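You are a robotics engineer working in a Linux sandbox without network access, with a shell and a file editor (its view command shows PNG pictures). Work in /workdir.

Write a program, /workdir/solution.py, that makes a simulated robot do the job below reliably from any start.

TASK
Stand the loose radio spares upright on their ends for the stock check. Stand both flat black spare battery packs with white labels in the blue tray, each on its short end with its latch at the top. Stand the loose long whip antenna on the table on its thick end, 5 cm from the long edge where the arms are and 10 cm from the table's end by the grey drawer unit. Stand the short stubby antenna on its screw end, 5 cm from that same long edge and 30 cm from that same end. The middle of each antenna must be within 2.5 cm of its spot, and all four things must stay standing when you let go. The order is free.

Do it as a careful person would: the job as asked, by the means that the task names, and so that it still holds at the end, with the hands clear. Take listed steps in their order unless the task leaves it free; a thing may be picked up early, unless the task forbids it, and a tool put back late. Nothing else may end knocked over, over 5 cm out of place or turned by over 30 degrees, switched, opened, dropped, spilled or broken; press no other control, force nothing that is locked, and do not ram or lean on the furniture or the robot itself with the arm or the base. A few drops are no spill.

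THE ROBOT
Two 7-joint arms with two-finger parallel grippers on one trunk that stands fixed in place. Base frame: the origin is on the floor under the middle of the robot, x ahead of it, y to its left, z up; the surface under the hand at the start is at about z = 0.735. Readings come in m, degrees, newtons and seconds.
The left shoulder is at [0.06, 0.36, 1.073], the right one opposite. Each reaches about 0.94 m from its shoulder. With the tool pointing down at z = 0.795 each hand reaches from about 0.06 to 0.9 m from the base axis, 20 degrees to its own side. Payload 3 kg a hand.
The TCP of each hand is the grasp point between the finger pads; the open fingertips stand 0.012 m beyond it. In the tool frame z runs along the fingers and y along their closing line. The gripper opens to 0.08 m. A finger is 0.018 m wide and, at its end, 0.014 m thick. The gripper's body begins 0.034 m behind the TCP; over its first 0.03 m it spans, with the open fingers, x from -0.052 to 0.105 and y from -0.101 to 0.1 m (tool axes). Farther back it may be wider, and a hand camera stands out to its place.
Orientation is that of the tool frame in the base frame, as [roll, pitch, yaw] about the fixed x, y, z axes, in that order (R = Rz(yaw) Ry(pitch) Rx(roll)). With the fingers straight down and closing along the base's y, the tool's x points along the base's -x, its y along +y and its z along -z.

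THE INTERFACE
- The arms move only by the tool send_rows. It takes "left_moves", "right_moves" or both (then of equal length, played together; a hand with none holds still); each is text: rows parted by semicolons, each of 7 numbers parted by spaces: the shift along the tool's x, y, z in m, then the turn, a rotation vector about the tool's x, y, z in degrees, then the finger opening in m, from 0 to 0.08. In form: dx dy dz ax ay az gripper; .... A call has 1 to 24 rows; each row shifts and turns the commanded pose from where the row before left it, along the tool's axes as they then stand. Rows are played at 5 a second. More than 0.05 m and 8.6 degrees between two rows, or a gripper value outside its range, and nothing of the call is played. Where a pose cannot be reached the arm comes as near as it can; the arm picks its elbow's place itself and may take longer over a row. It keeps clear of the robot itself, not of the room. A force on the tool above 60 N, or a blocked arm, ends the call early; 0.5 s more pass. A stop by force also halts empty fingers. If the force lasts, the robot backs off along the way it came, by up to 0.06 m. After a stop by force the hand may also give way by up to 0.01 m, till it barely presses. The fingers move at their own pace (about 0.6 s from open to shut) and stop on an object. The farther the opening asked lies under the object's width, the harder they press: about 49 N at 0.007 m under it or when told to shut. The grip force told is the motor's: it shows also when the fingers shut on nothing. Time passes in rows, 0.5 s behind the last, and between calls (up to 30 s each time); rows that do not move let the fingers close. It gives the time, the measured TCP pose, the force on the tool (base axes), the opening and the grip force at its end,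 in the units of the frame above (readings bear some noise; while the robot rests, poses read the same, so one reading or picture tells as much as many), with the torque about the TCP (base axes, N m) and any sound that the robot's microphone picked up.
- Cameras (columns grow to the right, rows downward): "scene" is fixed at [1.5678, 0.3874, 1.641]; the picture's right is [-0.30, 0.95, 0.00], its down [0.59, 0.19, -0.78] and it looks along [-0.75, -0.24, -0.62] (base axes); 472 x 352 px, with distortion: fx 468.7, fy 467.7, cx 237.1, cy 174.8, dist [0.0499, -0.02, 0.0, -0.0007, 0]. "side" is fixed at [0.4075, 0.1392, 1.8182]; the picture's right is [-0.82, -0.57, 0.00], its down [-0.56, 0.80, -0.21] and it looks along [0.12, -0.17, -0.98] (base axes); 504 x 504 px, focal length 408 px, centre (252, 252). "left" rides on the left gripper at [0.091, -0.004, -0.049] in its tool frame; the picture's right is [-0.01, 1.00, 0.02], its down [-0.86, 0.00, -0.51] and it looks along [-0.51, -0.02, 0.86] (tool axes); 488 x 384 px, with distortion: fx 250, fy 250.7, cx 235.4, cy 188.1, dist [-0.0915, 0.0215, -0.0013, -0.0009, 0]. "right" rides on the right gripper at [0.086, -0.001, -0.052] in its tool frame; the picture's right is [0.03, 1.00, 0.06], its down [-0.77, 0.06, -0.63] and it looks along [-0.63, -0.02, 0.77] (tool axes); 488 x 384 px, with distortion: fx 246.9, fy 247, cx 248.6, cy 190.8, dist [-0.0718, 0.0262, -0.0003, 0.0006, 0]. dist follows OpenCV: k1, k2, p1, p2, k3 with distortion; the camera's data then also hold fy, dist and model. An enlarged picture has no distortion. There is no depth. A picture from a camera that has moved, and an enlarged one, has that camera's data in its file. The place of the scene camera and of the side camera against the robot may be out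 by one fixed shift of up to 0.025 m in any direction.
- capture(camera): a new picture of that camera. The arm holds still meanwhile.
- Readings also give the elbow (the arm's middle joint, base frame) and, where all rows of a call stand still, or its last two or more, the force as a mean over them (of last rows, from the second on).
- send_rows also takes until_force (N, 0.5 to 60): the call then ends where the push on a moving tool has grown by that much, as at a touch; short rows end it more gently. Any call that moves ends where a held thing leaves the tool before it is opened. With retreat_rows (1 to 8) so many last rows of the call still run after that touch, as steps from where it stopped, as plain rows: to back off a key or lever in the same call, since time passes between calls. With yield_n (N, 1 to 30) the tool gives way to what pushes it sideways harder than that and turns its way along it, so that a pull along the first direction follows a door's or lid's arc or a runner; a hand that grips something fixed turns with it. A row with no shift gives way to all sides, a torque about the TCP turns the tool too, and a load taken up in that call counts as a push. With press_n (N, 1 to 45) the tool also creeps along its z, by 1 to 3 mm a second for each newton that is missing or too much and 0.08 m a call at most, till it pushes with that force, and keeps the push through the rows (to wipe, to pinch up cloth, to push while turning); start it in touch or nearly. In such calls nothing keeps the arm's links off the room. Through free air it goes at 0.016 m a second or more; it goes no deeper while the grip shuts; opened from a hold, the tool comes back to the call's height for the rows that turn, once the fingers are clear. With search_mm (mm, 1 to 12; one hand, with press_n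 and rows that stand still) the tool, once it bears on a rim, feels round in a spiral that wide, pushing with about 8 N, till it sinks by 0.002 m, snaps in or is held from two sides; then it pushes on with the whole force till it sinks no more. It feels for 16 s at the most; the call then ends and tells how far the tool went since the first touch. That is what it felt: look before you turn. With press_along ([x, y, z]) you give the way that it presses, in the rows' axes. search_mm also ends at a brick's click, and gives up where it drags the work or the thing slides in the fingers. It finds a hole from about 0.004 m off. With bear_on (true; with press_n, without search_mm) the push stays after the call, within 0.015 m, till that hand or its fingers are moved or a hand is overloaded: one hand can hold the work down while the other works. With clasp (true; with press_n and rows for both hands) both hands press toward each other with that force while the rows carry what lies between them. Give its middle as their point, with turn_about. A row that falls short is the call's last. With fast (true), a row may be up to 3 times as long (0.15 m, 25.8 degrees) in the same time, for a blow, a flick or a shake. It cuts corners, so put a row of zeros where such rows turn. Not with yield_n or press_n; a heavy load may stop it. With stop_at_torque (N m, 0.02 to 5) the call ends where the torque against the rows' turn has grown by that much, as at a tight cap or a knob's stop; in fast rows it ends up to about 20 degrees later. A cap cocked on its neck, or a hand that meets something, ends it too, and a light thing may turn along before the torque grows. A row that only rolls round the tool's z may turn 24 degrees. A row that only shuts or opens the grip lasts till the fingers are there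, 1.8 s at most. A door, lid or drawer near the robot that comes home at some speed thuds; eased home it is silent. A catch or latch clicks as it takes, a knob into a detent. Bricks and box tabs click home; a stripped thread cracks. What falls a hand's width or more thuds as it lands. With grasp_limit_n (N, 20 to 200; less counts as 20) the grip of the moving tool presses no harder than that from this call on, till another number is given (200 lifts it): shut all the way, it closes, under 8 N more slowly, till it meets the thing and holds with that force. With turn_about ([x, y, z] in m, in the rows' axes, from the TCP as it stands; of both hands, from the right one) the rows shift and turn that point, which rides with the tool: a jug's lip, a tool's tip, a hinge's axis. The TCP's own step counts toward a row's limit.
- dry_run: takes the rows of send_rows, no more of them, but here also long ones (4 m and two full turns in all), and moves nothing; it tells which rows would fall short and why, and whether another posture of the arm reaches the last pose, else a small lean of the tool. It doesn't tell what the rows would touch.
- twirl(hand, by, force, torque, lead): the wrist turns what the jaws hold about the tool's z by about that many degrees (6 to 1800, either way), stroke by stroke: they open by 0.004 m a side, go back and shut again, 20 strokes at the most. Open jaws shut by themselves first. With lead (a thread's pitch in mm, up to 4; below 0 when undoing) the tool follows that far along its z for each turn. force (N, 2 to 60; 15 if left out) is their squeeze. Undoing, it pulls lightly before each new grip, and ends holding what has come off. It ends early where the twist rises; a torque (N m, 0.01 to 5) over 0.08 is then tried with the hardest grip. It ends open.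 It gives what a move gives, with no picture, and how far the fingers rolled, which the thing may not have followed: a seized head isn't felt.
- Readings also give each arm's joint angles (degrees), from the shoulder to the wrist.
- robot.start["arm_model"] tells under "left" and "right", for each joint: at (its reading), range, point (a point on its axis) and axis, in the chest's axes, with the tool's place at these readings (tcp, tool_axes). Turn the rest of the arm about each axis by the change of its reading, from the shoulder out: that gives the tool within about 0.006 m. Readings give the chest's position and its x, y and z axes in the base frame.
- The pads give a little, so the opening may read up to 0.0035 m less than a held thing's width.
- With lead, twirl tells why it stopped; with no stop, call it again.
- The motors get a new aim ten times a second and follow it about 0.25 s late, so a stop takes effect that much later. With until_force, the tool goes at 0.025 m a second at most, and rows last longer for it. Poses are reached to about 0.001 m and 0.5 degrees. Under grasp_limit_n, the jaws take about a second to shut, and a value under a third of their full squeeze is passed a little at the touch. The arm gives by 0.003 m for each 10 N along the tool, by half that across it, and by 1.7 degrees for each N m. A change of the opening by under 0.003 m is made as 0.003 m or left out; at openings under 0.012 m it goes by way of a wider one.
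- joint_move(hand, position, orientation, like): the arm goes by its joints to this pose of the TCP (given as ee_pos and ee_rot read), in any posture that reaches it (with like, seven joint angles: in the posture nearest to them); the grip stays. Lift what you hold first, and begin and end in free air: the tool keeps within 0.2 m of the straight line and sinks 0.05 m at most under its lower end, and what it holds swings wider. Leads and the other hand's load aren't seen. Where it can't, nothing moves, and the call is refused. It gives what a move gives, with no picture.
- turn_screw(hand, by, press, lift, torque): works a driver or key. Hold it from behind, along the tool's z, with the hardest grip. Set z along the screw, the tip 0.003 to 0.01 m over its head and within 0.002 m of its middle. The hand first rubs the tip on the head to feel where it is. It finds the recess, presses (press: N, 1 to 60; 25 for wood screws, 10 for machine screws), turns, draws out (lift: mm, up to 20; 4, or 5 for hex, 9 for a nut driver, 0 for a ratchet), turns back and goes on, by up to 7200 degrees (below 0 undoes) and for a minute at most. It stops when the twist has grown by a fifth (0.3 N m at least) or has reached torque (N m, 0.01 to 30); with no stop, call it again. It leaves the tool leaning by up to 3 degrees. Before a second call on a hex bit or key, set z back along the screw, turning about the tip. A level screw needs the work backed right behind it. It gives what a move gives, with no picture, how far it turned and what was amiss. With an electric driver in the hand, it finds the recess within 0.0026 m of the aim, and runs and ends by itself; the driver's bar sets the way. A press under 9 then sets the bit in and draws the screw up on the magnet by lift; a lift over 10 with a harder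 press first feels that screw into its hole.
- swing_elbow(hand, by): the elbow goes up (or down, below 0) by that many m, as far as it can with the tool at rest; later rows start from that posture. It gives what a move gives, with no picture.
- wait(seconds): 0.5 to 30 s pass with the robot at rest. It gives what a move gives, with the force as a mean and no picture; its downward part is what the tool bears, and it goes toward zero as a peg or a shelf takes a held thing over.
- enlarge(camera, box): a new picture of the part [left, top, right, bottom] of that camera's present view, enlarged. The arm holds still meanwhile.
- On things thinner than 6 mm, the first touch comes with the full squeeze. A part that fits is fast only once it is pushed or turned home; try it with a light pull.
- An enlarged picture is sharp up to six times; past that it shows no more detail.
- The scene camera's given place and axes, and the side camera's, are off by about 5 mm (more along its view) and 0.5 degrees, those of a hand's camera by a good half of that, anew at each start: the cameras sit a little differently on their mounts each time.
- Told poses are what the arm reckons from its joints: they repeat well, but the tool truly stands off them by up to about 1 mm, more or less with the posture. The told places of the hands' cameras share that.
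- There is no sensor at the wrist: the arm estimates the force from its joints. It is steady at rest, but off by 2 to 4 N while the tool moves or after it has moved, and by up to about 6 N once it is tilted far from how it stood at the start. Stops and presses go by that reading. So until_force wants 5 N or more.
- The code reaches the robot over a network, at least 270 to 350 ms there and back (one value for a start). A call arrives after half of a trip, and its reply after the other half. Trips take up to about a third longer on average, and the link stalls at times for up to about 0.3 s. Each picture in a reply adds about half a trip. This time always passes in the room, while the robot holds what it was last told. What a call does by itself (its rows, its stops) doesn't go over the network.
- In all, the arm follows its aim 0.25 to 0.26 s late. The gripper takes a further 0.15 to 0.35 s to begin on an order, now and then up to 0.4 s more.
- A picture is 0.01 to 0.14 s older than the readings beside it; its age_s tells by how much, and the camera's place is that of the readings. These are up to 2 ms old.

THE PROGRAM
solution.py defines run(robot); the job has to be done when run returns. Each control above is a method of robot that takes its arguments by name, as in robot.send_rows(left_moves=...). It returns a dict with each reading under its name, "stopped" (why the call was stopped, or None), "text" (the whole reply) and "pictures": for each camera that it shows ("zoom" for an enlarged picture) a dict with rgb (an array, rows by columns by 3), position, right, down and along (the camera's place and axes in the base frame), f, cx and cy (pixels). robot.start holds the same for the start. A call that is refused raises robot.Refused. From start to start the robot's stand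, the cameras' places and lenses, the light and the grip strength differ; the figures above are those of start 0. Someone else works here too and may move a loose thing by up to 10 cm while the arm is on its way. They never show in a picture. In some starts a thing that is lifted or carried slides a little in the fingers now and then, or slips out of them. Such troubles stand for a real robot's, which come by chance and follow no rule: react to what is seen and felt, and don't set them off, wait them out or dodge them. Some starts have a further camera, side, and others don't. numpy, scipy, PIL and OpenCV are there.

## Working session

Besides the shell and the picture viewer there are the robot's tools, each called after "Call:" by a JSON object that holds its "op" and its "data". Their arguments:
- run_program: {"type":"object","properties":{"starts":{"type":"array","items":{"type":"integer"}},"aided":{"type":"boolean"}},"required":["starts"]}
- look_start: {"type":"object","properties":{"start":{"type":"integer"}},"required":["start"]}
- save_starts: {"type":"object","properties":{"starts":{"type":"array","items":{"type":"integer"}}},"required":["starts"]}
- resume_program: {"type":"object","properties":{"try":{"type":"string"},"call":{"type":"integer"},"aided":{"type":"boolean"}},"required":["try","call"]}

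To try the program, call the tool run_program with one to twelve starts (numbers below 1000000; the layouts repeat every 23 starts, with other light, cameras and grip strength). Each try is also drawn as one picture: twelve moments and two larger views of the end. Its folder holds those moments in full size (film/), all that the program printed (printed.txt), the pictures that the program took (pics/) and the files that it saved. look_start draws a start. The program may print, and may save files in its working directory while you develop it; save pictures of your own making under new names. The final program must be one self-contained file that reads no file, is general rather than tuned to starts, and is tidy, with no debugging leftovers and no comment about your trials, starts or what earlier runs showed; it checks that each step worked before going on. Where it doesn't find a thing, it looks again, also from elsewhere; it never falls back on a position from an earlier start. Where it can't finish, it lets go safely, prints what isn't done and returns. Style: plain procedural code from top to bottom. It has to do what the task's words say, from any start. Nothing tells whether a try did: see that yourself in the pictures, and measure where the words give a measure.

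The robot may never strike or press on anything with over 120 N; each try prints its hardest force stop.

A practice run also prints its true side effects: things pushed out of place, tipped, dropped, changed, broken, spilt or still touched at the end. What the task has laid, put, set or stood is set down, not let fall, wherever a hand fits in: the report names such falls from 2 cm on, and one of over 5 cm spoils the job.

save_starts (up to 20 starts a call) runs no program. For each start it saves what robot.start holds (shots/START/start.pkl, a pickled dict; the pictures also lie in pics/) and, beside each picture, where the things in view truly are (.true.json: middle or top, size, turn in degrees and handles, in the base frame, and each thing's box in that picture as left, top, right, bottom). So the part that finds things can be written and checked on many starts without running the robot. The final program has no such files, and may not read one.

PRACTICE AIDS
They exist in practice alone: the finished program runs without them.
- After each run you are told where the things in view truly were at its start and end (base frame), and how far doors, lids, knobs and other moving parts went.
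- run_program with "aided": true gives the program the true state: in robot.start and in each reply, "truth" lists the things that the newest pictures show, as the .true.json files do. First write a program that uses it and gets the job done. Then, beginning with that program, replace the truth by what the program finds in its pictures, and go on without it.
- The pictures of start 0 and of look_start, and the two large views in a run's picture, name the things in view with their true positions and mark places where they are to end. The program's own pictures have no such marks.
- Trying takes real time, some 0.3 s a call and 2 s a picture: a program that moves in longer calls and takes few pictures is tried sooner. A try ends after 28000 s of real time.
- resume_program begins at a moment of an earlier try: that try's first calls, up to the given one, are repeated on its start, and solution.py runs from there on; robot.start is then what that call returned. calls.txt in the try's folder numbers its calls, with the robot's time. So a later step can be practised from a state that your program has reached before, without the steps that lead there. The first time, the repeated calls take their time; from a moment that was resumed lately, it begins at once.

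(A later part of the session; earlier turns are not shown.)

```bash
cd /workdir; mkdir -p dev; cat > dev/mont.py <<'E'
import pickle,sys,numpy as np,cv2
cam=sys.argv[1]; ids=[int(a) for a in sys.argv[3:]]
ims=[]
for i in ids:
    d=pickle.load(open(f'shots/{i}/start.pkl','rb'))
    if cam not in d['pictures']: continue
    im=d['pictures'][cam]['rgb'][:,:,::-1].copy()
    cv2.putText(im,str(i),(5,20),0,0.7,(0,255,0),2)
    ims.append(im)
H=max(i.shape[0] for i in ims);W=max(i.shape[1] for i in ims)
n=4
out=np.zeros((H*((len(ims)+n-1)//n),W*n,3),np.uint8)
for k,im in enumerate(ims):
    out[k//n*H:k//n*H+im.shape[0],k%n*W:k%n*W+im.shape[1]]=im
cv2.imwrite(sys.argv[2],out)
E
python3 dev/mont.py scene dev/m1.png 0 1 2 3 4 5 6 7 8 9 10 11;python3 dev/mont.py scene dev/m2.png 12 13 14 15 16 17 18 19 20 21 22 23
python3 - <<'E'
import json,glob,pickle
for i in range(40):
    d=pickle.load(open(f'shots/{i}/start.pkl','rb'))
    th={}
    for f in glob.glob(f'shots/{i}/pics/*.true.json'):
        for t in json.load(open(f))['things']:
            th[(t['name'],tuple(t.get('centre',t.get('top'))))]=t
    print('==',i,list(d['pictures']),d['left_ee_pos'],d['right_ee_pos'],d['pictures']['scene']['position'])
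    for k,t in sorted(th.items()):
        if any(s in k[0] for s in ['antenna','table','spares tray','drawer']) and 'floor' not in k[0] or k[0]=='spare battery':
            print('  ',k,t.get('size'),t.get('yaw'),t.get('tilt'))
E
```

```text
== 0 ['scene', 'right', 'left', 'side'] [0.6042, 0.2004, 0.9787] [0.465, -0.2434, 0.962] [1.5678 0.3874 1.641 ]
   ('long table front strip', (0.819, 0.162, 0.735)) [1.28, 0.24] -139.0 None
   ('spare battery', (0.702, -0.069, 0.742)) [0.059, 0.015, 0.074] -139.0 90
   ('spare battery', (0.771, 0.005, 0.742)) [0.059, 0.015, 0.074] -139.0 90
   ('spares tray', (0.842, 0.242, 0.747)) [0.17, 0.28, 0.025] -49.0 0
   ('stubby antenna', (0.613, -0.135, 0.742)) [0.016, 0.016, 0.097] -139.0 91
   ('whip antenna', (0.469, -0.227, 0.741)) [0.016, 0.016, 0.221] -49.0 91
== 1 ['scene', 'right', 'left', 'side'] [0.6404, 0.1962, 0.9833] [0.4982, -0.3338, 0.9903] [ 1.0325 -0.6504  1.7752]
   ('long table front strip', (0.534, 0.231, 0.731)) [1.28, 0.24] -84.0 None
   ('spare battery', (0.634, 0.1, 0.738)) [0.059, 0.015, 0.073] -84.0 90
   ('spare battery', (0.653, 0.001, 0.738)) [0.059, 0.015, 0.073] -84.0 90
   ('spares tray', (0.482, 0.296, 0.743)) [0.169, 0.278, 0.025] 6.0 0
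   ('stubby antenna', (0.655, -0.109, 0.738)) [0.016, 0.016, 0.096] -84.0 91
   ('whip antenna', (0.647, -0.281, 0.737)) [0.016, 0.016, 0.22] 6.0 91
== 2 ['scene', 'right', 'left', 'side'] [0.5168, 0.171, 1.0011] [0.6132, -0.2603, 0.978] [ 1.627  -0.0461  1.6383]
   ('long table front strip', (0.773, 0.156, 0.734)) [1.28, 0.24] -140.0 None
   ('spare battery', (0.653, -0.074, 0.742)) [0.06, 0.015, 0.074] -140.0 90
   ('spare battery', (0.723, -0.001, 0.742)) [0.06, 0.015, 0.074] -140.0 90
   ('stubby antenna', (0.564, -0.139, 0.742)) [0.016, 0.016, 0.097] -140.0 91
   ('whip antenna', (0.419, -0.228, 0.74)) [0.016, 0.016, 0.222] -50.0 91
   ('whip antenna', (0.686, -0.563, 0.987)) [0.016, 0.016, 0.222] -140.0 0
== 3 ['scene', 'right', 'left', 'side'] [0.5363, 0.2352, 0.9398] [0.5727, -0.2245, 0.9168] [1.229  0.2355 1.4948]
   ('long table front strip', (0.729, 0.262, 0.71)) [1.247, 0.234] -132.0 None
   ('spare battery', (0.645, 0.025, 0.718)) [0.058, 0.014, 0.072] -132.0 90
   ('spare battery', (0.702, 0.104, 0.718)) [0.058, 0.014, 0.072] -132.0 90
   ('stubby antenna', (0.568, -0.05, 0.718)) [0.016, 0.016, 0.095] -132.0 91
   ('whip antenna', (0.44, -0.157, 0.716)) [0.016, 0.016, 0.216] -42.0 91
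   ('whip antenna', (0.743, -0.443, 0.956)) [0.016, 0.016, 0.216] -132.0 0
== 4 ['scene', 'right', 'left', 'side'] [0.5711, 0.1329, 1.025] [0.5294, -0.36, 1.0127] [ 1.2097 -0.237   1.5286]
   ('long table front strip', (0.763, 0.113, 0.721)) [1.247, 0.234] -141.0 None
   ('spare battery', (0.642, -0.108, 0.728)) [0.058, 0.014, 0.072] -141.0 90
   ('spare battery', (0.711, -0.039, 0.728)) [0.058, 0.014, 0.072] -141.0 90
   ('stubby antenna', (0.553, -0.169, 0.728)) [0.016, 0.016, 0.095] -141.0 91
   ('whip antenna', (0.41, -0.254, 0.727)) [0.016, 0.016, 0.216] -51.0 91
   ('whip antenna', (0.663, -0.586, 0.967)) [0.016, 0.016, 0.216] -141.0 0
== 5 ['scene', 'right', 'left', 'side'] [0.4846, 0.2106, 1.0034] [0.4935, -0.2014, 0.9376] [1.1584 0.4394 1.5091]
   ('long table front strip', (0.773, 0.269, 0.719)) [1.256, 0.235] -132.0 None
   ('spare battery', (0.687, 0.03, 0.727)) [0.058, 0.015, 0.073] -132.0 90
   ('spare battery', (0.745, 0.11, 0.727)) [0.058, 0.015, 0.073] -132.0 90
   ('stubby antenna', (0.609, -0.045, 0.727)) [0.016, 0.016, 0.096] -132.0 91
   ('whip antenna', (0.48, -0.151, 0.726)) [0.016, 0.016, 0.218] -42.0 91
   ('whip antenna', (0.784, -0.441, 0.968)) [0.016, 0.016, 0.218] -132.0 0
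== 6 ['scene', 'right', 'left', 'side'] [0.6316, 0.2441, 1.0294] [0.6075, -0.3121, 0.9695] [1.2802 0.2005 1.3473]
   ('long table front strip', (0.636, 0.27, 0.742)) [1.28, 0.24] -96.0 None
   ('spare battery', (0.709, 0.022, 0.749)) [0.059, 0.015, 0.074] -96.0 90
   ('spare battery', (0.709, 0.122, 0.749)) [0.059, 0.015, 0.074] -96.0 90
   ('spares tray', (0.598, 0.344, 0.754)) [0.169, 0.279, 0.025] -6.0 0
   ('stubby antenna', (0.69, -0.087, 0.749)) [0.016, 0.016, 0.097] -96.0 91
   ('whip antenna', (0.648, -0.253, 0.748)) [0.016, 0.016, 0.221] -6.0 91
== 7 ['scene', 'right', 'left', 'side'] [0.6034, 0.338, 0.9381] [0.573, -0.2617, 0.9425] [1.2269 0.5007 1.41  ]
   ('long table front strip', (0.762, 0.263, 0.724)) [1.251, 0.235] -129.0 None
   ('spare battery', (0.687, 0.021, 0.731)) [0.058, 0.014, 0.072] -129.0 90
   ('spare battery', (0.741, 0.103, 0.731)) [0.058, 0.014, 0.072] -129.0 90
   ('spares tray', (0.771, 0.344, 0.736)) [0.166, 0.274, 0.024] -39.0 0
   ('stubby antenna', (0.613, -0.057, 0.731)) [0.016, 0.016, 0.095] -129.0 91
   ('whip antenna', (0.489, -0.169, 0.73)) [0.016, 0.016, 0.217] -39.0 91
   ('whip antenna', (0.805, -0.443, 0.971)) [0.016, 0.016, 0.217] -129.0 0
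== 8 ['scene', 'right', 'left', 'side'] [0.5921, 0.3393, 0.9605] [0.4803, -0.0668, 1.0287] [ 1.2149 -0.0653  1.5314]
   ('long table front strip', (0.754, 0.353, 0.749)) [1.299, 0.244] -131.0 None
   ('spare battery', (0.67, 0.104, 0.757)) [0.06, 0.015, 0.075] -131.0 90
   ('spare battery', (0.728, 0.187, 0.757)) [0.06, 0.015, 0.075] -131.0 90
   ('spares tray', (0.765, 0.436, 0.762)) [0.172, 0.283, 0.025] -41.0 0
   ('stubby antenna', (0.591, 0.024, 0.757)) [0.017, 0.017, 0.098] -131.0 91
   ('whip antenna', (0.46, -0.09, 0.756)) [0.017, 0.017, 0.224] -41.0 91
== 9 ['scene', 'right', 'left', 'side'] [0.535, 0.2342, 1.0077] [0.5751, -0.3119, 0.9996] [1.0567 0.4791 1.6287]
   ('long table front strip', (0.804, 0.219, 0.746)) [1.303, 0.244] -134.0 None
   ('spare battery', (0.705, -0.025, 0.753)) [0.06, 0.015, 0.075] -134.0 90
   ('spare battery', (0.768, 0.055, 0.753)) [0.06, 0.015, 0.075] -134.0 90
   ('stubby antenna', (0.621, -0.099, 0.753)) [0.017, 0.017, 0.098] -134.0 91
   ('whip antenna', (0.482, -0.205, 0.752)) [0.017, 0.017, 0.225] -44.0 91
   ('whip antenna', (0.785, -0.518, 1.002)) [0.017, 0.017, 0.225] -134.0 0
== 10 ['scene', 'right', 'left', 'side'] [0.4896, 0.2118, 0.9903] [0.4946, -0.2268, 0.9656] [ 1.1912 -0.0974  1.5119]
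   ('long table front strip', (0.756, 0.254, 0.714)) [1.253, 0.235] -134.0 None
   ('spare battery', (0.662, 0.019, 0.721)) [0.058, 0.015, 0.073] -134.0 90
   ('spare battery', (0.723, 0.096, 0.721)) [0.058, 0.015, 0.073] -134.0 90
   ('stubby antenna', (0.581, -0.053, 0.721)) [0.016, 0.016, 0.095] -134.0 91
   ('whip antenna', (0.448, -0.155, 0.72)) [0.016, 0.016, 0.217] -44.0 91
   ('whip antenna', (0.74, -0.455, 0.961)) [0.016, 0.016, 0.217] -134.0 0
== 11 ['scene', 'right', 'left', 'side'] [0.4974, 0.139, 1.004] [0.5436, -0.2322, 0.9827] [1.3052 0.172  1.3885]
   ('long table front strip', (0.749, 0.204, 0.727)) [1.254, 0.235] -133.0 None
   ('spare battery', (0.659, -0.033, 0.734)) [0.058, 0.015, 0.073] -133.0 90
   ('spare battery', (0.719, 0.045, 0.734)) [0.058, 0.015, 0.073] -133.0 90
   ('stubby antenna', (0.58, -0.106, 0.734)) [0.016, 0.016, 0.095] -133.0 91
   ('whip antenna', (0.449, -0.211, 0.733)) [0.016, 0.016, 0.218] -43.0 91
   ('whip antenna', (0.747, -0.505, 0.974)) [0.016, 0.016, 0.218] -133.0 0
== 12 ['scene', 'right', 'left', 'side'] [0.3635, 0.4263, 1.0098] [0.5419, 0.003, 0.9358] [0.8347 0.7041 1.6102]
   ('long table front strip', (0.434, 0.616, 0.712)) [1.251, 0.235] -97.0 None
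   ('spare battery', (0.502, 0.372, 0.719)) [0.058, 0.014, 0.072] -97.0 90
   ('spare battery', (0.503, 0.47, 0.719)) [0.058, 0.014, 0.072] -97.0 90
   ('stubby antenna', (0.482, 0.266, 0.719)) [0.016, 0.016, 0.095] -97.0 91
   ('whip antenna', (0.438, 0.105, 0.718)) [0.016, 0.016, 0.217] -7.0 91
   ('whip antenna', (0.852, 0.044, 0.959)) [0.016, 0.016, 0.217] -97.0 0
== 13 ['scene', 'right', 'left', 'side'] [0.6318, 0.2684, 0.9583] [0.48, -0.185, 1.0083] [1.2892 0.1409 1.4272]
   ('long table front strip', (0.771, 0.233, 0.714)) [1.258, 0.236] -138.0 None
   ('spare battery', (0.66, 0.004, 0.722)) [0.058, 0.015, 0.073] -138.0 90
   ('spare battery', (0.726, 0.078, 0.722)) [0.058, 0.015, 0.073] -138.0 90
   ('spares tray', (0.792, 0.312, 0.727)) [0.167, 0.275, 0.025] -48.0 0
   ('stubby antenna', (0.575, -0.062, 0.722)) [0.016, 0.016, 0.095] -138.0 91
   ('whip antenna', (0.435, -0.155, 0.72)) [0.016, 0.016, 0.218] -48.0 91
   ('whip antenna', (0.707, -0.475, 0.962)) [0.016, 0.016, 0.218] -138.0 0
== 14 ['scene', 'right', 'left', 'side'] [0.5112, 0.2092, 0.9745] [0.5916, -0.2993, 0.9817] [1.3211 0.4157 1.3491]
   ('long table front strip', (0.754, 0.24, 0.725)) [1.26, 0.236] -132.0 None
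   ('spare battery', (0.667, 0.0, 0.732)) [0.059, 0.015, 0.073] -132.0 90
   ('spare battery', (0.725, 0.08, 0.732)) [0.059, 0.015, 0.073] -132.0 90
   ('stubby antenna', (0.588, -0.075, 0.732)) [0.016, 0.016, 0.096] -132.0 91
   ('whip antenna', (0.458, -0.182, 0.731)) [0.016, 0.016, 0.218] -42.0 91
   ('whip antenna', (0.763, -0.473, 0.973)) [0.016, 0.016, 0.218] -132.0 0
== 15 ['scene', 'right', 'left', 'side'] [0.5024, 0.2701, 1.001] [0.6414, -0.1876, 1.0419] [1.169  0.0986 1.6542]
   ('long table front strip', (0.792, 0.238, 0.74)) [1.28, 0.24] -136.0 None
   ('spare battery', (0.687, 0.002, 0.747)) [0.06, 0.015, 0.075] -136.0 90
   ('spare battery', (0.752, 0.078, 0.747)) [0.06, 0.015, 0.075] -136.0 90
   ('stubby antenna', (0.602, -0.069, 0.747)) [0.017, 0.017, 0.098] -136.0 91
   ('whip antenna', (0.463, -0.166, 0.746)) [0.017, 0.017, 0.224] -46.0 91
   ('whip antenna', (0.749, -0.484, 0.995)) [0.017, 0.017, 0.224] -136.0 0
== 16 ['scene', 'right', 'left', 'side'] [0.6324, 0.2817, 1.0394] [0.5964, -0.2378, 1.052] [1.3082 0.3087 1.5306]
   ('long table front strip', (0.825, 0.252, 0.758)) [1.303, 0.244] -135.0 None
   ('spare battery', (0.723, 0.009, 0.766)) [0.061, 0.015, 0.076] -135.0 90
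   ('spare battery', (0.788, 0.088, 0.766)) [0.061, 0.015, 0.076] -135.0 90
   ('spares tray', (0.843, 0.335, 0.771)) [0.174, 0.286, 0.026] -45.0 0
   ('stubby antenna', (0.638, -0.064, 0.766)) [0.017, 0.017, 0.099] -135.0 91
   ('whip antenna', (0.498, -0.167, 0.764)) [0.017, 0.017, 0.226] -45.0 91
   ('whip antenna', (0.797, -0.485, 1.016)) [0.017, 0.017, 0.226] -135.0 0
== 17 ['scene', 'right', 'left', 'side'] [0.4663, 0.2165, 1.0201] [0.5168, -0.2887, 1.0065] [1.2854 0.572  1.8651]
   ('long table front strip', (0.773, 0.23, 0.756)) [1.3, 0.244] -132.0 None
   ('spare battery', (0.682, -0.017, 0.764)) [0.06, 0.015, 0.075] -132.0 90
   ('spare battery', (0.743, 0.065, 0.764)) [0.06, 0.015, 0.075] -132.0 90
   ('stubby antenna', (0.601, -0.094, 0.764)) [0.017, 0.017, 0.099] -132.0 91
   ('whip antenna', (0.466, -0.203, 0.763)) [0.017, 0.017, 0.226] -42.0 91
   ('whip antenna', (0.778, -0.505, 1.013)) [0.017, 0.017, 0.226] -132.0 0
== 18 ['scene', 'right', 'left', 'side'] [0.4264, 0.519, 0.9758] [0.5928, 0.0227, 0.9373] [1.1163 0.9943 1.7837]
   ('long table front strip', (0.411, 0.639, 0.735)) [1.28, 0.24] -95.0 None
   ('spare battery', (0.484, 0.391, 0.742)) [0.059, 0.015, 0.074] -95.0 90
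   ('spare battery', (0.484, 0.492, 0.742)) [0.059, 0.015, 0.074] -95.0 90
   ('stubby antenna', (0.466, 0.282, 0.743)) [0.016, 0.016, 0.097] -95.0 91
   ('whip antenna', (0.425, 0.116, 0.741)) [0.016, 0.016, 0.221] -5.0 91
   ('whip antenna', (0.849, 0.063, 0.986)) [0.016, 0.016, 0.221] -95.0 0
== 19 ['scene', 'right', 'left', 'side'] [0.4867, 0.2175, 1.0293] [0.5164, -0.147, 1.0203] [ 1.1946 -0.0033  1.5754]
   ('long table front strip', (0.778, 0.238, 0.741)) [1.28, 0.24] -138.0 None
   ('spare battery', (0.666, 0.004, 0.748)) [0.06, 0.015, 0.074] -138.0 90
   ('spare battery', (0.733, 0.079, 0.748)) [0.06, 0.015, 0.074] -138.0 90
   ('stubby antenna', (0.579, -0.064, 0.748)) [0.016, 0.016, 0.097] -138.0 91
   ('whip antenna', (0.437, -0.159, 0.747)) [0.016, 0.016, 0.222] -48.0 91
   ('whip antenna', (0.715, -0.484, 0.994)) [0.016, 0.016, 0.222] -138.0 0
== 20 ['scene', 'right', 'left', 'side'] [0.6108, 0.2826, 1.0348] [0.5388, -0.1914, 0.9959] [1.3514 0.2981 1.3404]
   ('long table front strip', (0.779, 0.234, 0.734)) [1.28, 0.24] -133.0 None
   ('spare battery', (0.686, -0.008, 0.741)) [0.06, 0.015, 0.075] -133.0 90
   ('spare battery', (0.747, 0.072, 0.741)) [0.06, 0.015, 0.075] -133.0 90
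   ('spares tray', (0.794, 0.316, 0.747)) [0.172, 0.283, 0.025] -43.0 0
   ('stubby antenna', (0.605, -0.083, 0.742)) [0.017, 0.017, 0.098] -133.0 91
   ('whip antenna', (0.472, -0.188, 0.74)) [0.017, 0.017, 0.224] -43.0 91
   ('whip antenna', (0.774, -0.49, 0.989)) [0.017, 0.017, 0.224] -133.0 0
== 21 ['scene', 'right', 'left', 'side'] [0.5513, 0.3257, 1.0074] [0.629, -0.2046, 1.0082] [1.2749 0.1315 1.5981]
   ('long table front strip', (0.799, 0.275, 0.75)) [1.312, 0.246] -135.0 None
   ('spare battery', (0.695, 0.032, 0.757)) [0.061, 0.015, 0.076] -135.0 90
   ('spare battery', (0.76, 0.111, 0.757)) [0.061, 0.015, 0.076] -135.0 90
   ('stubby antenna', (0.609, -0.042, 0.757)) [0.017, 0.017, 0.099] -135.0 91
   ('whip antenna', (0.467, -0.145, 0.756)) [0.017, 0.017, 0.227] -45.0 91
   ('whip antenna', (0.766, -0.466, 1.008)) [0.017, 0.017, 0.227] -135.0 0
== 22 ['scene', 'right', 'left', 'side'] [0.4937, 0.2404, 0.9604] [0.6472, -0.1417, 0.9725] [1.1095 0.6232 1.5555]
   ('long table front strip', (0.833, 0.289, 0.751)) [1.312, 0.246] -135.0 None
   ('spare battery', (0.731, 0.044, 0.759)) [0.061, 0.015, 0.076] -135.0 90
   ('spare battery', (0.795, 0.124, 0.759)) [0.061, 0.015, 0.076] -135.0 90
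   ('stubby antenna', (0.645, -0.03, 0.759)) [0.017, 0.017, 0.1] -135.0 91
   ('whip antenna', (0.505, -0.135, 0.758)) [0.017, 0.017, 0.227] -45.0 91
   ('whip antenna', (0.808, -0.453, 1.01)) [0.017, 0.017, 0.227] -135.0 0
== 23 ['scene', 'right', 'left', 'side'] [0.4957, 0.1822, 1.0234] [0.5203, -0.3172, 0.9617] [1.2411 0.0233 1.5782]
   ('long table front strip', (0.819, 0.162, 0.735)) [1.28, 0.24] -139.0 None
   ('spare battery', (0.702, -0.069, 0.742)) [0.059, 0.015, 0.074] -139.0 90
   ('spare battery', (0.771, 0.005, 0.742)) [0.059, 0.015, 0.074] -139.0 90
   ('stubby antenna', (0.613, -0.135, 0.742)) [0.016, 0.016, 0.097] -139.0 91
   ('whip antenna', (0.469, -0.227, 0.741)) [0.016, 0.016, 0.221] -49.0 91
   ('whip antenna', (0.74, -0.558, 0.987)) [0.016, 0.016, 0.221] -139.0 0
== 24 ['scene', 'right', 'left', 'side'] [0.5288, 0.1181, 1.005] [0.4886, -0.2834, 0.9958] [ 0.9961 -0.3763  1.4915]
   ('long table front strip', (0.534, 0.231, 0.731)) [1.28, 0.24] -84.0 None
   ('spare battery', (0.634, 0.1, 0.738)) [0.059, 0.015, 0.073] -84.0 90
   ('spare battery', (0.653, 0.001, 0.738)) [0.059, 0.015, 0.073] -84.0 90
   ('spares tray', (0.482, 0.296, 0.743)) [0.169, 0.278, 0.025] 6.0 0
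   ('stubby antenna', (0.655, -0.109, 0.738)) [0.016, 0.016, 0.096] -84.0 91
   ('whip antenna', (0.647, -0.281, 0.737)) [0.016, 0.016, 0.22] 6.0 91
== 25 ['scene', 'right', 'left', 'side'] [0.6493, 0.2264, 1.0218] [0.6066, -0.2651, 0.9591] [1.5166 0.4159 1.6726]
   ('long table front strip', (0.773, 0.156, 0.734)) [1.28, 0.24] -140.0 None
   ('spare battery', (0.653, -0.074, 0.742)) [0.06, 0.015, 0.074] -140.0 90
   ('spare battery', (0.723, -0.001, 0.742)) [0.06, 0.015, 0.074] -140.0 90
   ('spares tray', (0.797, 0.235, 0.747)) [0.171, 0.281, 0.025] -50.0 0
   ('stubby antenna', (0.564, -0.139, 0.742)) [0.016, 0.016, 0.097] -140.0 91
   ('whip antenna', (0.419, -0.228, 0.74)) [0.016, 0.016, 0.222] -50.0 91
   ('whip antenna', (0.686, -0.563, 0.987)) [0.016, 0.016, 0.222] -140.0 0
== 26 ['scene', 'right', 'left', 'side'] [0.4935, 0.2481, 0.9143] [0.58, -0.1822, 0.9691] [1.2963 0.2082 1.3982]
   ('long table front strip', (0.729, 0.262, 0.71)) [1.247, 0.234] -132.0 None
   ('spare battery', (0.645, 0.025, 0.718)) [0.058, 0.014, 0.072] -132.0 90
   ('spare battery', (0.702, 0.104, 0.718)) [0.058, 0.014, 0.072] -132.0 90
   ('spares tray', (0.742, 0.342, 0.723)) [0.166, 0.273, 0.024] -42.0 0
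   ('stubby antenna', (0.568, -0.05, 0.718)) [0.016, 0.016, 0.095] -132.0 91
   ('whip antenna', (0.44, -0.157, 0.716)) [0.016, 0.016, 0.216] -42.0 91
   ('whip antenna', (0.743, -0.443, 0.956)) [0.016, 0.016, 0.216] -132.0 0
== 27 ['scene', 'right', 'left', 'side'] [0.4799, 0.0692, 1.0276] [0.4856, -0.2647, 1.0239] [1.3205 0.0286 1.3521]
   ('long table front strip', (0.763, 0.113, 0.721)) [1.247, 0.234] -141.0 None
   ('spare battery', (0.642, -0.108, 0.728)) [0.058, 0.014, 0.072] -141.0 90
   ('spare battery', (0.711, -0.039, 0.728)) [0.058, 0.014, 0.072] -141.0 90
   ('stubby antenna', (0.553, -0.17, 0.728)) [0.016, 0.016, 0.095] -141.0 91
   ('whip antenna', (0.41, -0.254, 0.727)) [0.016, 0.016, 0.216] -51.0 91
   ('whip antenna', (0.663, -0.586, 0.967)) [0.016, 0.016, 0.216] -141.0 0
== 28 ['scene', 'right', 'left', 'side'] [0.4614, 0.2767, 0.9603] [0.5098, -0.2239, 0.9649] [1.1554 0.3967 1.5325]
   ('long table front strip', (0.773, 0.269, 0.719)) [1.256, 0.235] -132.0 None
   ('spare battery', (0.687, 0.03, 0.727)) [0.058, 0.015, 0.073] -132.0 90
   ('spare battery', (0.745, 0.11, 0.727)) [0.058, 0.015, 0.073] -132.0 90
   ('stubby antenna', (0.609, -0.045, 0.727)) [0.016, 0.016, 0.096] -132.0 91
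   ('whip antenna', (0.48, -0.151, 0.726)) [0.016, 0.016, 0.218] -42.0 91
   ('whip antenna', (0.784, -0.441, 0.968)) [0.016, 0.016, 0.218] -132.0 0
== 29 ['scene', 'right', 'left', 'side'] [0.6442, 0.1942, 0.9906] [0.5357, -0.2197, 1.0195] [1.0818 0.1628 1.588 ]
   ('long table front strip', (0.636, 0.27, 0.742)) [1.28, 0.24] -96.0 None
   ('spare battery', (0.709, 0.021, 0.749)) [0.059, 0.015, 0.074] -96.0 90
   ('spare battery', (0.709, 0.122, 0.749)) [0.059, 0.015, 0.074] -96.0 90
   ('spares tray', (0.598, 0.344, 0.754)) [0.169, 0.279, 0.025] -6.0 0
   ('stubby antenna', (0.69, -0.087, 0.749)) [0.016, 0.016, 0.097] -96.0 91
   ('whip antenna', (0.648, -0.253, 0.748)) [0.016, 0.016, 0.221] -6.0 91
== 30 ['scene', 'right', 'left', 'side'] [0.4625, 0.2251, 0.9867] [0.6361, -0.1845, 0.9296] [1.1389 0.5578 1.9417]
   ('long table front strip', (0.761, 0.264, 0.724)) [1.251, 0.235] -129.0 None
   ('spare battery', (0.687, 0.022, 0.731)) [0.058, 0.014, 0.072] -129.0 90
   ('spare battery', (0.741, 0.104, 0.731)) [0.058, 0.014, 0.072] -129.0 90
   ('stubby antenna', (0.613, -0.057, 0.731)) [0.016, 0.016, 0.095] -129.0 91
   ('whip antenna', (0.49, -0.169, 0.73)) [0.016, 0.016, 0.217] -39.0 91
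   ('whip antenna', (0.806, -0.443, 0.971)) [0.016, 0.016, 0.217] -129.0 0
== 31 ['scene', 'right', 'left', 'side'] [0.4294, 0.2817, 1.0508] [0.5508, -0.1426, 0.954] [0.914  0.8091 1.5107]
   ('long table front strip', (0.754, 0.353, 0.749)) [1.299, 0.244] -131.0 None
   ('spare battery', (0.67, 0.104, 0.757)) [0.06, 0.015, 0.075] -131.0 90
   ('spare battery', (0.728, 0.187, 0.757)) [0.06, 0.015, 0.075] -131.0 90
   ('stubby antenna', (0.591, 0.024, 0.757)) [0.017, 0.017, 0.098] -131.0 91
   ('whip antenna', (0.46, -0.09, 0.756)) [0.017, 0.017, 0.224] -41.0 91
   ('whip antenna', (0.781, -0.382, 1.005)) [0.017, 0.017, 0.224] -131.0 0
== 32 ['scene', 'right', 'left', 'side'] [0.4703, 0.2084, 1.0374] [0.5697, -0.2112, 1.0153] [ 1.3318 -0.0482  1.4578]
   ('long table front strip', (0.804, 0.219, 0.746)) [1.303, 0.244] -134.0 None
   ('spare battery', (0.705, -0.025, 0.753)) [0.06, 0.015, 0.075] -134.0 90
   ('spare battery', (0.768, 0.055, 0.753)) [0.06, 0.015, 0.075] -134.0 90
   ('stubby antenna', (0.621, -0.099, 0.753)) [0.017, 0.017, 0.098] -134.0 91
   ('whip antenna', (0.482, -0.205, 0.752)) [0.017, 0.017, 0.225] -44.0 91
   ('whip antenna', (0.785, -0.518, 1.002)) [0.017, 0.017, 0.225] -134.0 0
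== 33 ['scene', 'right', 'left', 'side'] [0.4898, 0.2471, 0.9357] [0.5505, -0.1495, 0.951] [1.1967 0.3278 1.4866]
   ('long table front strip', (0.757, 0.253, 0.714)) [1.253, 0.235] -134.0 None
   ('spare battery', (0.662, 0.018, 0.721)) [0.058, 0.015, 0.073] -134.0 90
   ('spare battery', (0.723, 0.096, 0.721)) [0.058, 0.015, 0.073] -134.0 90
   ('spares tray', (0.773, 0.333, 0.726)) [0.167, 0.274, 0.024] -44.0 0
   ('stubby antenna', (0.581, -0.053, 0.721)) [0.016, 0.016, 0.095] -134.0 91
   ('whip antenna', (0.448, -0.155, 0.72)) [0.016, 0.016, 0.217] -44.0 91
   ('whip antenna', (0.74, -0.455, 0.961)) [0.016, 0.016, 0.217] -134.0 0
== 34 ['scene', 'right', 'left', 'side'] [0.5097, 0.201, 0.9785] [0.6389, -0.2386, 1.036] [1.2472 0.2028 1.5126]
   ('long table front strip', (0.749, 0.204, 0.727)) [1.254, 0.235] -133.0 None
   ('spare battery', (0.659, -0.033, 0.734)) [0.058, 0.015, 0.073] -133.0 90
   ('spare battery', (0.719, 0.045, 0.734)) [0.058, 0.015, 0.073] -133.0 90
   ('stubby antenna', (0.58, -0.106, 0.734)) [0.016, 0.016, 0.095] -133.0 91
   ('whip antenna', (0.449, -0.211, 0.733)) [0.016, 0.016, 0.218] -43.0 91
   ('whip antenna', (0.747, -0.505, 0.974)) [0.016, 0.016, 0.218] -133.0 0
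== 35 ['scene', 'right', 'left', 'side'] [0.3743, 0.5425, 1.0221] [0.4804, 0.0671, 0.986] [0.7952 0.8084 1.5534]
   ('long table front strip', (0.434, 0.616, 0.712)) [1.251, 0.235] -97.0 None
   ('spare battery', (0.502, 0.372, 0.719)) [0.058, 0.014, 0.072] -97.0 90
   ('spare battery', (0.503, 0.47, 0.719)) [0.058, 0.014, 0.072] -97.0 90
   ('spares tray', (0.399, 0.689, 0.724)) [0.166, 0.274, 0.024] -7.0 0
   ('stubby antenna', (0.482, 0.266, 0.719)) [0.016, 0.016, 0.095] -97.0 91
   ('whip antenna', (0.438, 0.105, 0.718)) [0.016, 0.016, 0.217] -7.0 91
   ('whip antenna', (0.852, 0.044, 0.959)) [0.016, 0.016, 0.217] -97.0 0
== 36 ['scene', 'right', 'left', 'side'] [0.5494, 0.289, 1.0247] [0.599, -0.2271, 0.9311] [1.2894 0.367  1.4132]
   ('long table front strip', (0.771, 0.233, 0.714)) [1.258, 0.236] -138.0 None
   ('spare battery', (0.66, 0.004, 0.722)) [0.058, 0.015, 0.073] -138.0 90
   ('spare battery', (0.726, 0.078, 0.722)) [0.058, 0.015, 0.073] -138.0 90
   ('stubby antenna', (0.575, -0.062, 0.722)) [0.016, 0.016, 0.095] -138.0 91
   ('whip antenna', (0.435, -0.155, 0.72)) [0.016, 0.016, 0.218] -48.0 91
   ('whip antenna', (0.707, -0.475, 0.962)) [0.016, 0.016, 0.218] -138.0 0
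== 37 ['scene', 'right', 'left', 'side'] [0.5709, 0.2901, 0.9617] [0.5121, -0.233, 0.9525] [1.1877 0.0681 1.5489]
   ('long table front strip', (0.754, 0.24, 0.725)) [1.26, 0.236] -132.0 None
   ('spare battery', (0.667, 0.0, 0.732)) [0.059, 0.015, 0.073] -132.0 90
   ('spare battery', (0.725, 0.08, 0.732)) [0.059, 0.015, 0.073] -132.0 90
   ('spares tray', (0.767, 0.321, 0.737)) [0.167, 0.276, 0.025] -42.0 0
   ('stubby antenna', (0.588, -0.075, 0.732)) [0.016, 0.016, 0.096] -132.0 91
   ('whip antenna', (0.458, -0.182, 0.731)) [0.016, 0.016, 0.218] -42.0 91
== 38 ['scene', 'right', 'left', 'side'] [0.5081, 0.247, 0.9497] [0.5576, -0.1904, 0.9666] [1.2295 0.5748 1.3556]
   ('long table front strip', (0.792, 0.238, 0.74)) [1.28, 0.24] -136.0 None
   ('spare battery', (0.687, 0.002, 0.747)) [0.06, 0.015, 0.075] -136.0 90
   ('spare battery', (0.752, 0.078, 0.747)) [0.06, 0.015, 0.075] -136.0 90
   ('stubby antenna', (0.602, -0.068, 0.747)) [0.017, 0.017, 0.098] -136.0 91
   ('whip antenna', (0.463, -0.166, 0.746)) [0.017, 0.017, 0.224] -46.0 91
   ('whip antenna', (0.749, -0.484, 0.995)) [0.017, 0.017, 0.224] -136.0 0
== 39 ['scene', 'right', 'left', 'side'] [0.5567, 0.2486, 1.0151] [0.5494, -0.2002, 0.9626] [1.3424 0.2127 1.4884]
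   ('long table front strip', (0.825, 0.252, 0.758)) [1.303, 0.244] -135.0 None
   ('spare battery', (0.723, 0.009, 0.766)) [0.061, 0.015, 0.076] -135.0 90
   ('spare battery', (0.788, 0.088, 0.766)) [0.061, 0.015, 0.076] -135.0 90
   ('spares tray', (0.843, 0.335, 0.771)) [0.174, 0.286, 0.026] -45.0 0
   ('stubby antenna', (0.638, -0.064, 0.766)) [0.017, 0.017, 0.099] -135.0 91
   ('whip antenna', (0.498, -0.167, 0.764)) [0.017, 0.017, 0.226] -45.0 91
   ('whip antenna', (0.797, -0.485, 1.016)) [0.017, 0.017, 0.226] -135.0 0
```

View /workdir/dev/m1.png

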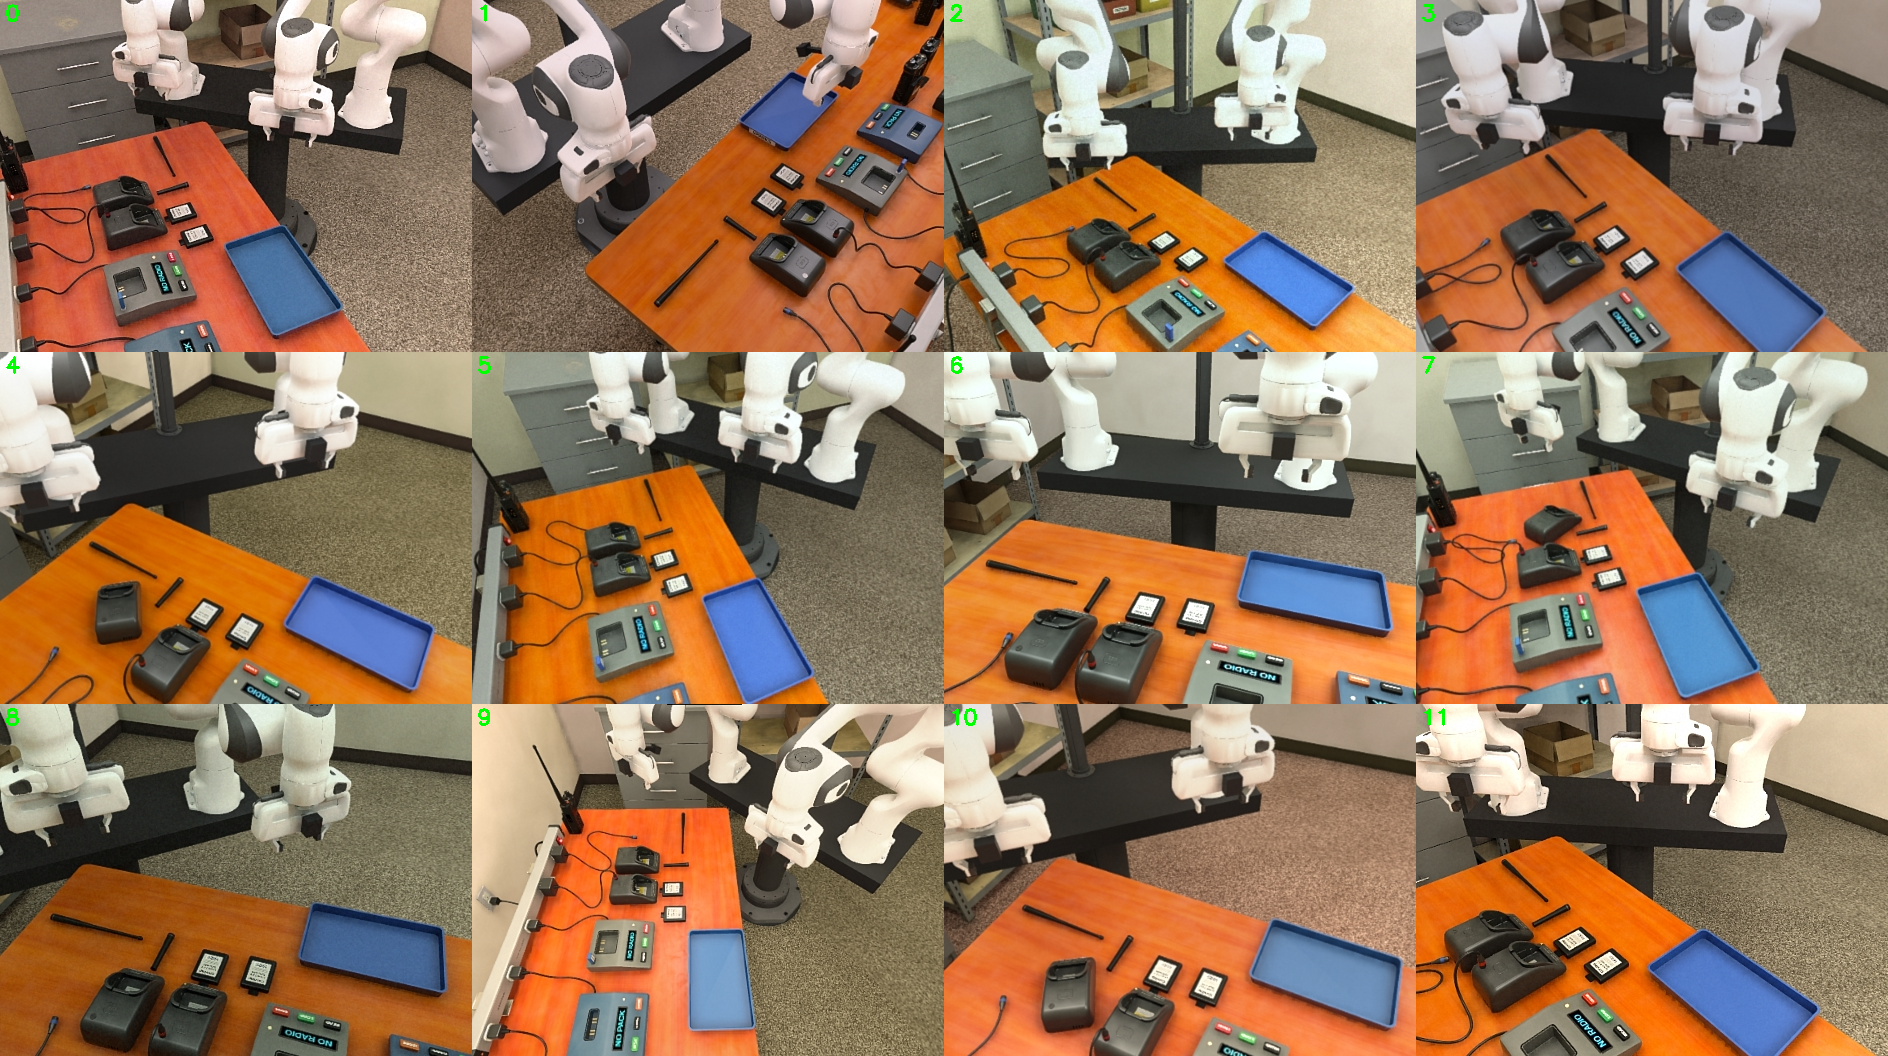

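View /workdir/dev/m2.png

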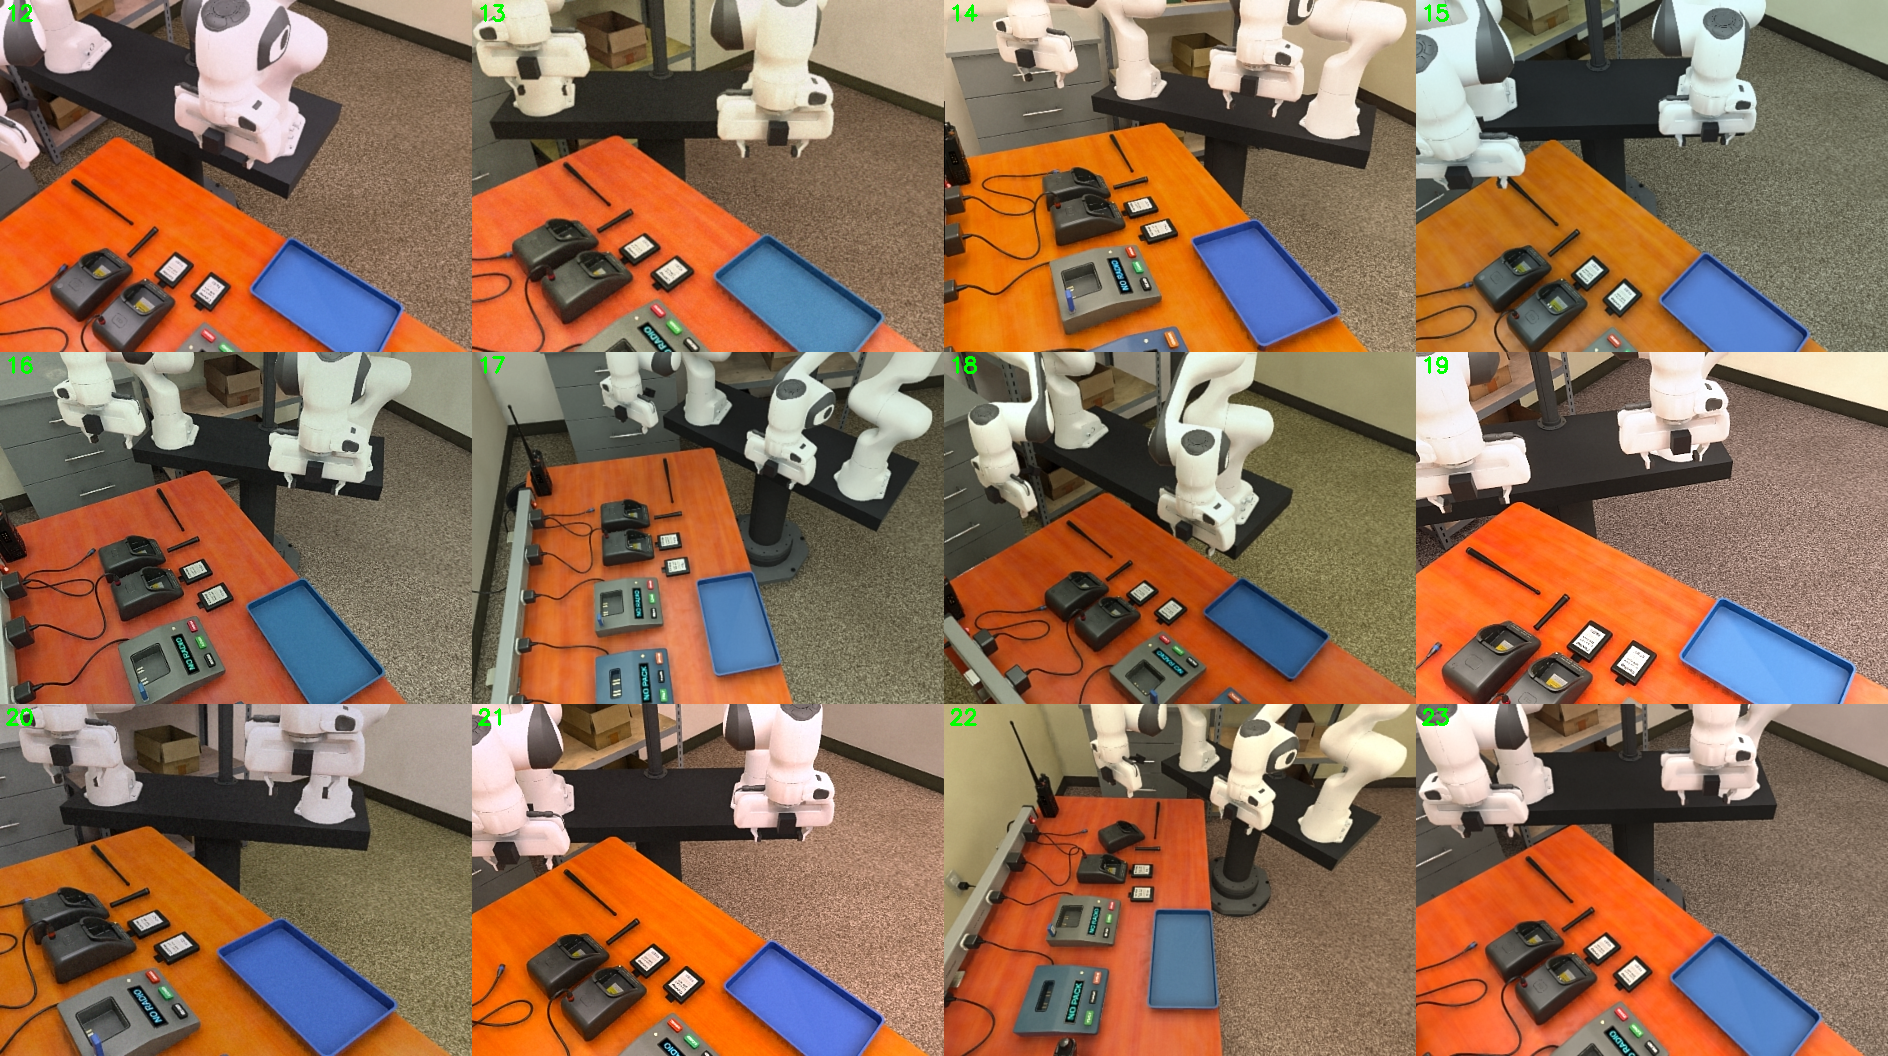

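```bash
cd /workdir; python3 - <<'E'
import json,glob,pickle,numpy as np,collections
rec=collections.defaultdict(list)
for i in range(40):
    th={}
    for f in glob.glob(f'shots/{i}/pics/*.true.json'):
        for t in json.load(open(f))['things']:
            th[(t['name'],tuple(t.get('centre',t.get('top'))))]=t
    T=[t for k,t in th.items() if k[0]=='long table front strip'][0]
    a=np.radians(T['yaw']+180);u=np.array([np.cos(a),np.sin(a)]);v=np.array([u[1],-u[0]])
    s=T['size'][0]/1.28
    c=np.array(T['top'][:2])-u*0.67*s-v*0.135*s
    for k,t in th.items():
        p=np.array(k[1]);q=(p[:2]-c)/s
        rec[(k[0],round(q@u/0.1),round(q@v/0.2))].append((q@u,q@v,(p[2]-T['top'][2])/s,t.get('size'),(t.get('yaw',0)-T['yaw'])%360,i))
for k,v in sorted(rec.items()):
    A=np.array([x[:3] for x in v])
    print(k[0],len(v),A.mean(0).round(3),A.std(0).round(3),v[0][3],sorted(set(x[4] for x in v))[:8] if v[0][3] else '')
E
cat > solution.py <<'E'
import numpy as np
def run(robot):
    print([a for a in dir(robot) if not a.startswith('_')])
    r=robot.enlarge(camera='scene',box=[235,60,355,150]); print(r['text']); print({k:(v if k!='rgb' else v.shape) for k,v in r['pictures']['zoom'].items()})
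    r=robot.enlarge(camera='scene',box=[140,170,240,250])
    r=robot.enlarge(camera='side',box=[150,170,260,250]);print({k:(v if k!='rgb' else v.shape) for k,v in r['pictures']['zoom'].items()})
    r=robot.enlarge(camera='side',box=[235,170,355,250])
    r=robot.enlarge(camera='right',box=[290,165,380,235]);print({k:(v if k!='rgb' else v.shape) for k,v in r['pictures']['zoom'].items()})
    r=robot.enlarge(camera='right',box=[170,0,260,70])
    r=robot.enlarge(camera='scene',box=[0,0,472,352]);print({k:(v if k!='rgb' else v.shape) for k,v in r['pictures']['zoom'].items()})
    r=robot.send_rows(left_moves=';'.join(['0 0 0 0 0 18 0.08']*4)); print(r['text'],list(r['pictures']), list(r))
    r=robot.enlarge(camera='scene',box=[235,60,355,160])
    r=robot.dry_run(left_moves='-0.5 0 0 0 0 0 0.08'); print(r)
    r=robot.wait(seconds=0.5); print(r)
E
```

```text
charge key 1 [0.861 0.307 0.033] [0. 0. 0.] None 
charger lead 10 [0.239 0.52  0.008] [0.005 0.008 0.   ] None 
charger lead 20 [0.274 0.545 0.008] [0.014 0.011 0.   ] None 
charger lead 4 [0.448 0.499 0.04 ] [0.001 0.001 0.   ] None 
charger lead 2 [0.448 0.5   0.04 ] [0.001 0.    0.   ] None 
charger lead 3 [0.45  0.501 0.04 ] [0. 0. 0.] None 
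charger lead plug 31 [0.211 0.43  0.006] [0.025 0.033 0.   ] [0.012, 0.011, 0.024] [3.0, 4.0, 5.0, 7.0, 11.0, 14.0, 16.0, 17.0]
charger lead plug 6 [0.281 0.451 0.006] [0.016 0.008 0.   ] [0.012, 0.011, 0.023] [332.0, 336.0, 338.0, 345.0, 347.0]
charger lead plug 34 [0.416 0.42  0.069] [0.001 0.001 0.   ] [0.012, 0.011, 0.024] [0.0]
desk charger 36 [0.302 0.358 0.032] [0.017 0.014 0.   ] [0.099, 0.158, 0.064] [0.0, 32.0, 35.0, 36.0, 42.0]
desk charger 27 [0.44  0.364 0.032] [0.001 0.001 0.   ] [0.099, 0.158, 0.064] [0.0]
erase key 9 [0.594 0.308 0.033] [0.001 0.001 0.   ] None 
load key 9 [0.64  0.308 0.033] [0.001 0.001 0.   ] None 
long table front strip 40 [0.67  0.135 0.   ] [0. 0. 0.] [1.28, 0.24] [0.0]
memory stick 2 [0.698 0.445 0.067] [0.002 0.    0.   ] [0.018, 0.009, 0.041] [0.0]
programming dock 4 [0.639 0.375 0.023] [0.002 0.001 0.   ] [0.15, 0.18, 0.046] [0.0]
radio 13 [0.108 0.632 0.07 ] [0.002 0.002 0.001] [0.075, 0.05, 0.137] [0.0]
radio twenty-one channel knob 24 [0.108 0.622 0.151] [0.002 0.002 0.001] None 
radio twenty-one emergency button 20 [0.123 0.614 0.142] [0.002 0.002 0.   ] None 
radio twenty-one talk button 15 [0.083 0.625 0.083] [0.002 0.002 0.   ] None 
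radio twenty-one volume knob 20 [0.08  0.624 0.148] [0.002 0.002 0.001] None 
read key 8 [0.686 0.308 0.033] [0.001 0.    0.   ] None 
right mains adaptor 6 [0.311 0.62  0.066] [0.002 0.002 0.   ] [0.046, 0.05, 0.046] [0.0]
spare battery 40 [0.43  0.233 0.007] [0.001 0.001 0.   ] [0.059, 0.015, 0.074] [0.0]
spare battery 40 [0.53  0.222 0.007] [0.    0.001 0.   ] [0.059, 0.015, 0.074] [0.0]
spare battery one latch 14 [0.53  0.265 0.002] [0.001 0.001 0.   ] None 
spare battery three latch 29 [0.43  0.275 0.002] [0.001 0.001 0.   ] None 
spares tray 16 [0.74  0.09  0.012] [0. 0. 0.] [0.17, 0.28, 0.025] [90.0]
spares tray floor 40 [0.74  0.09  0.003] [0. 0. 0.] [0.154, 0.264] [90.0]
storage key 4 [0.814 0.308 0.033] [0.001 0.001 0.001] None 
stubby antenna 40 [0.32  0.224 0.007] [0.001 0.002 0.   ] [0.016, 0.016, 0.097] [0.0]
whip antenna 2 [0.149 0.194 0.006] [0. 0. 0.] [0.016, 0.016, 0.22] [90.0]
whip antenna 33 [0.139 0.627 0.253] [0.002 0.002 0.001] [0.016, 0.016, 0.222] [0.0]
whip antenna 38 [0.151 0.199 0.006] [0.001 0.002 0.   ] [0.016, 0.016, 0.221] [90.0]
```

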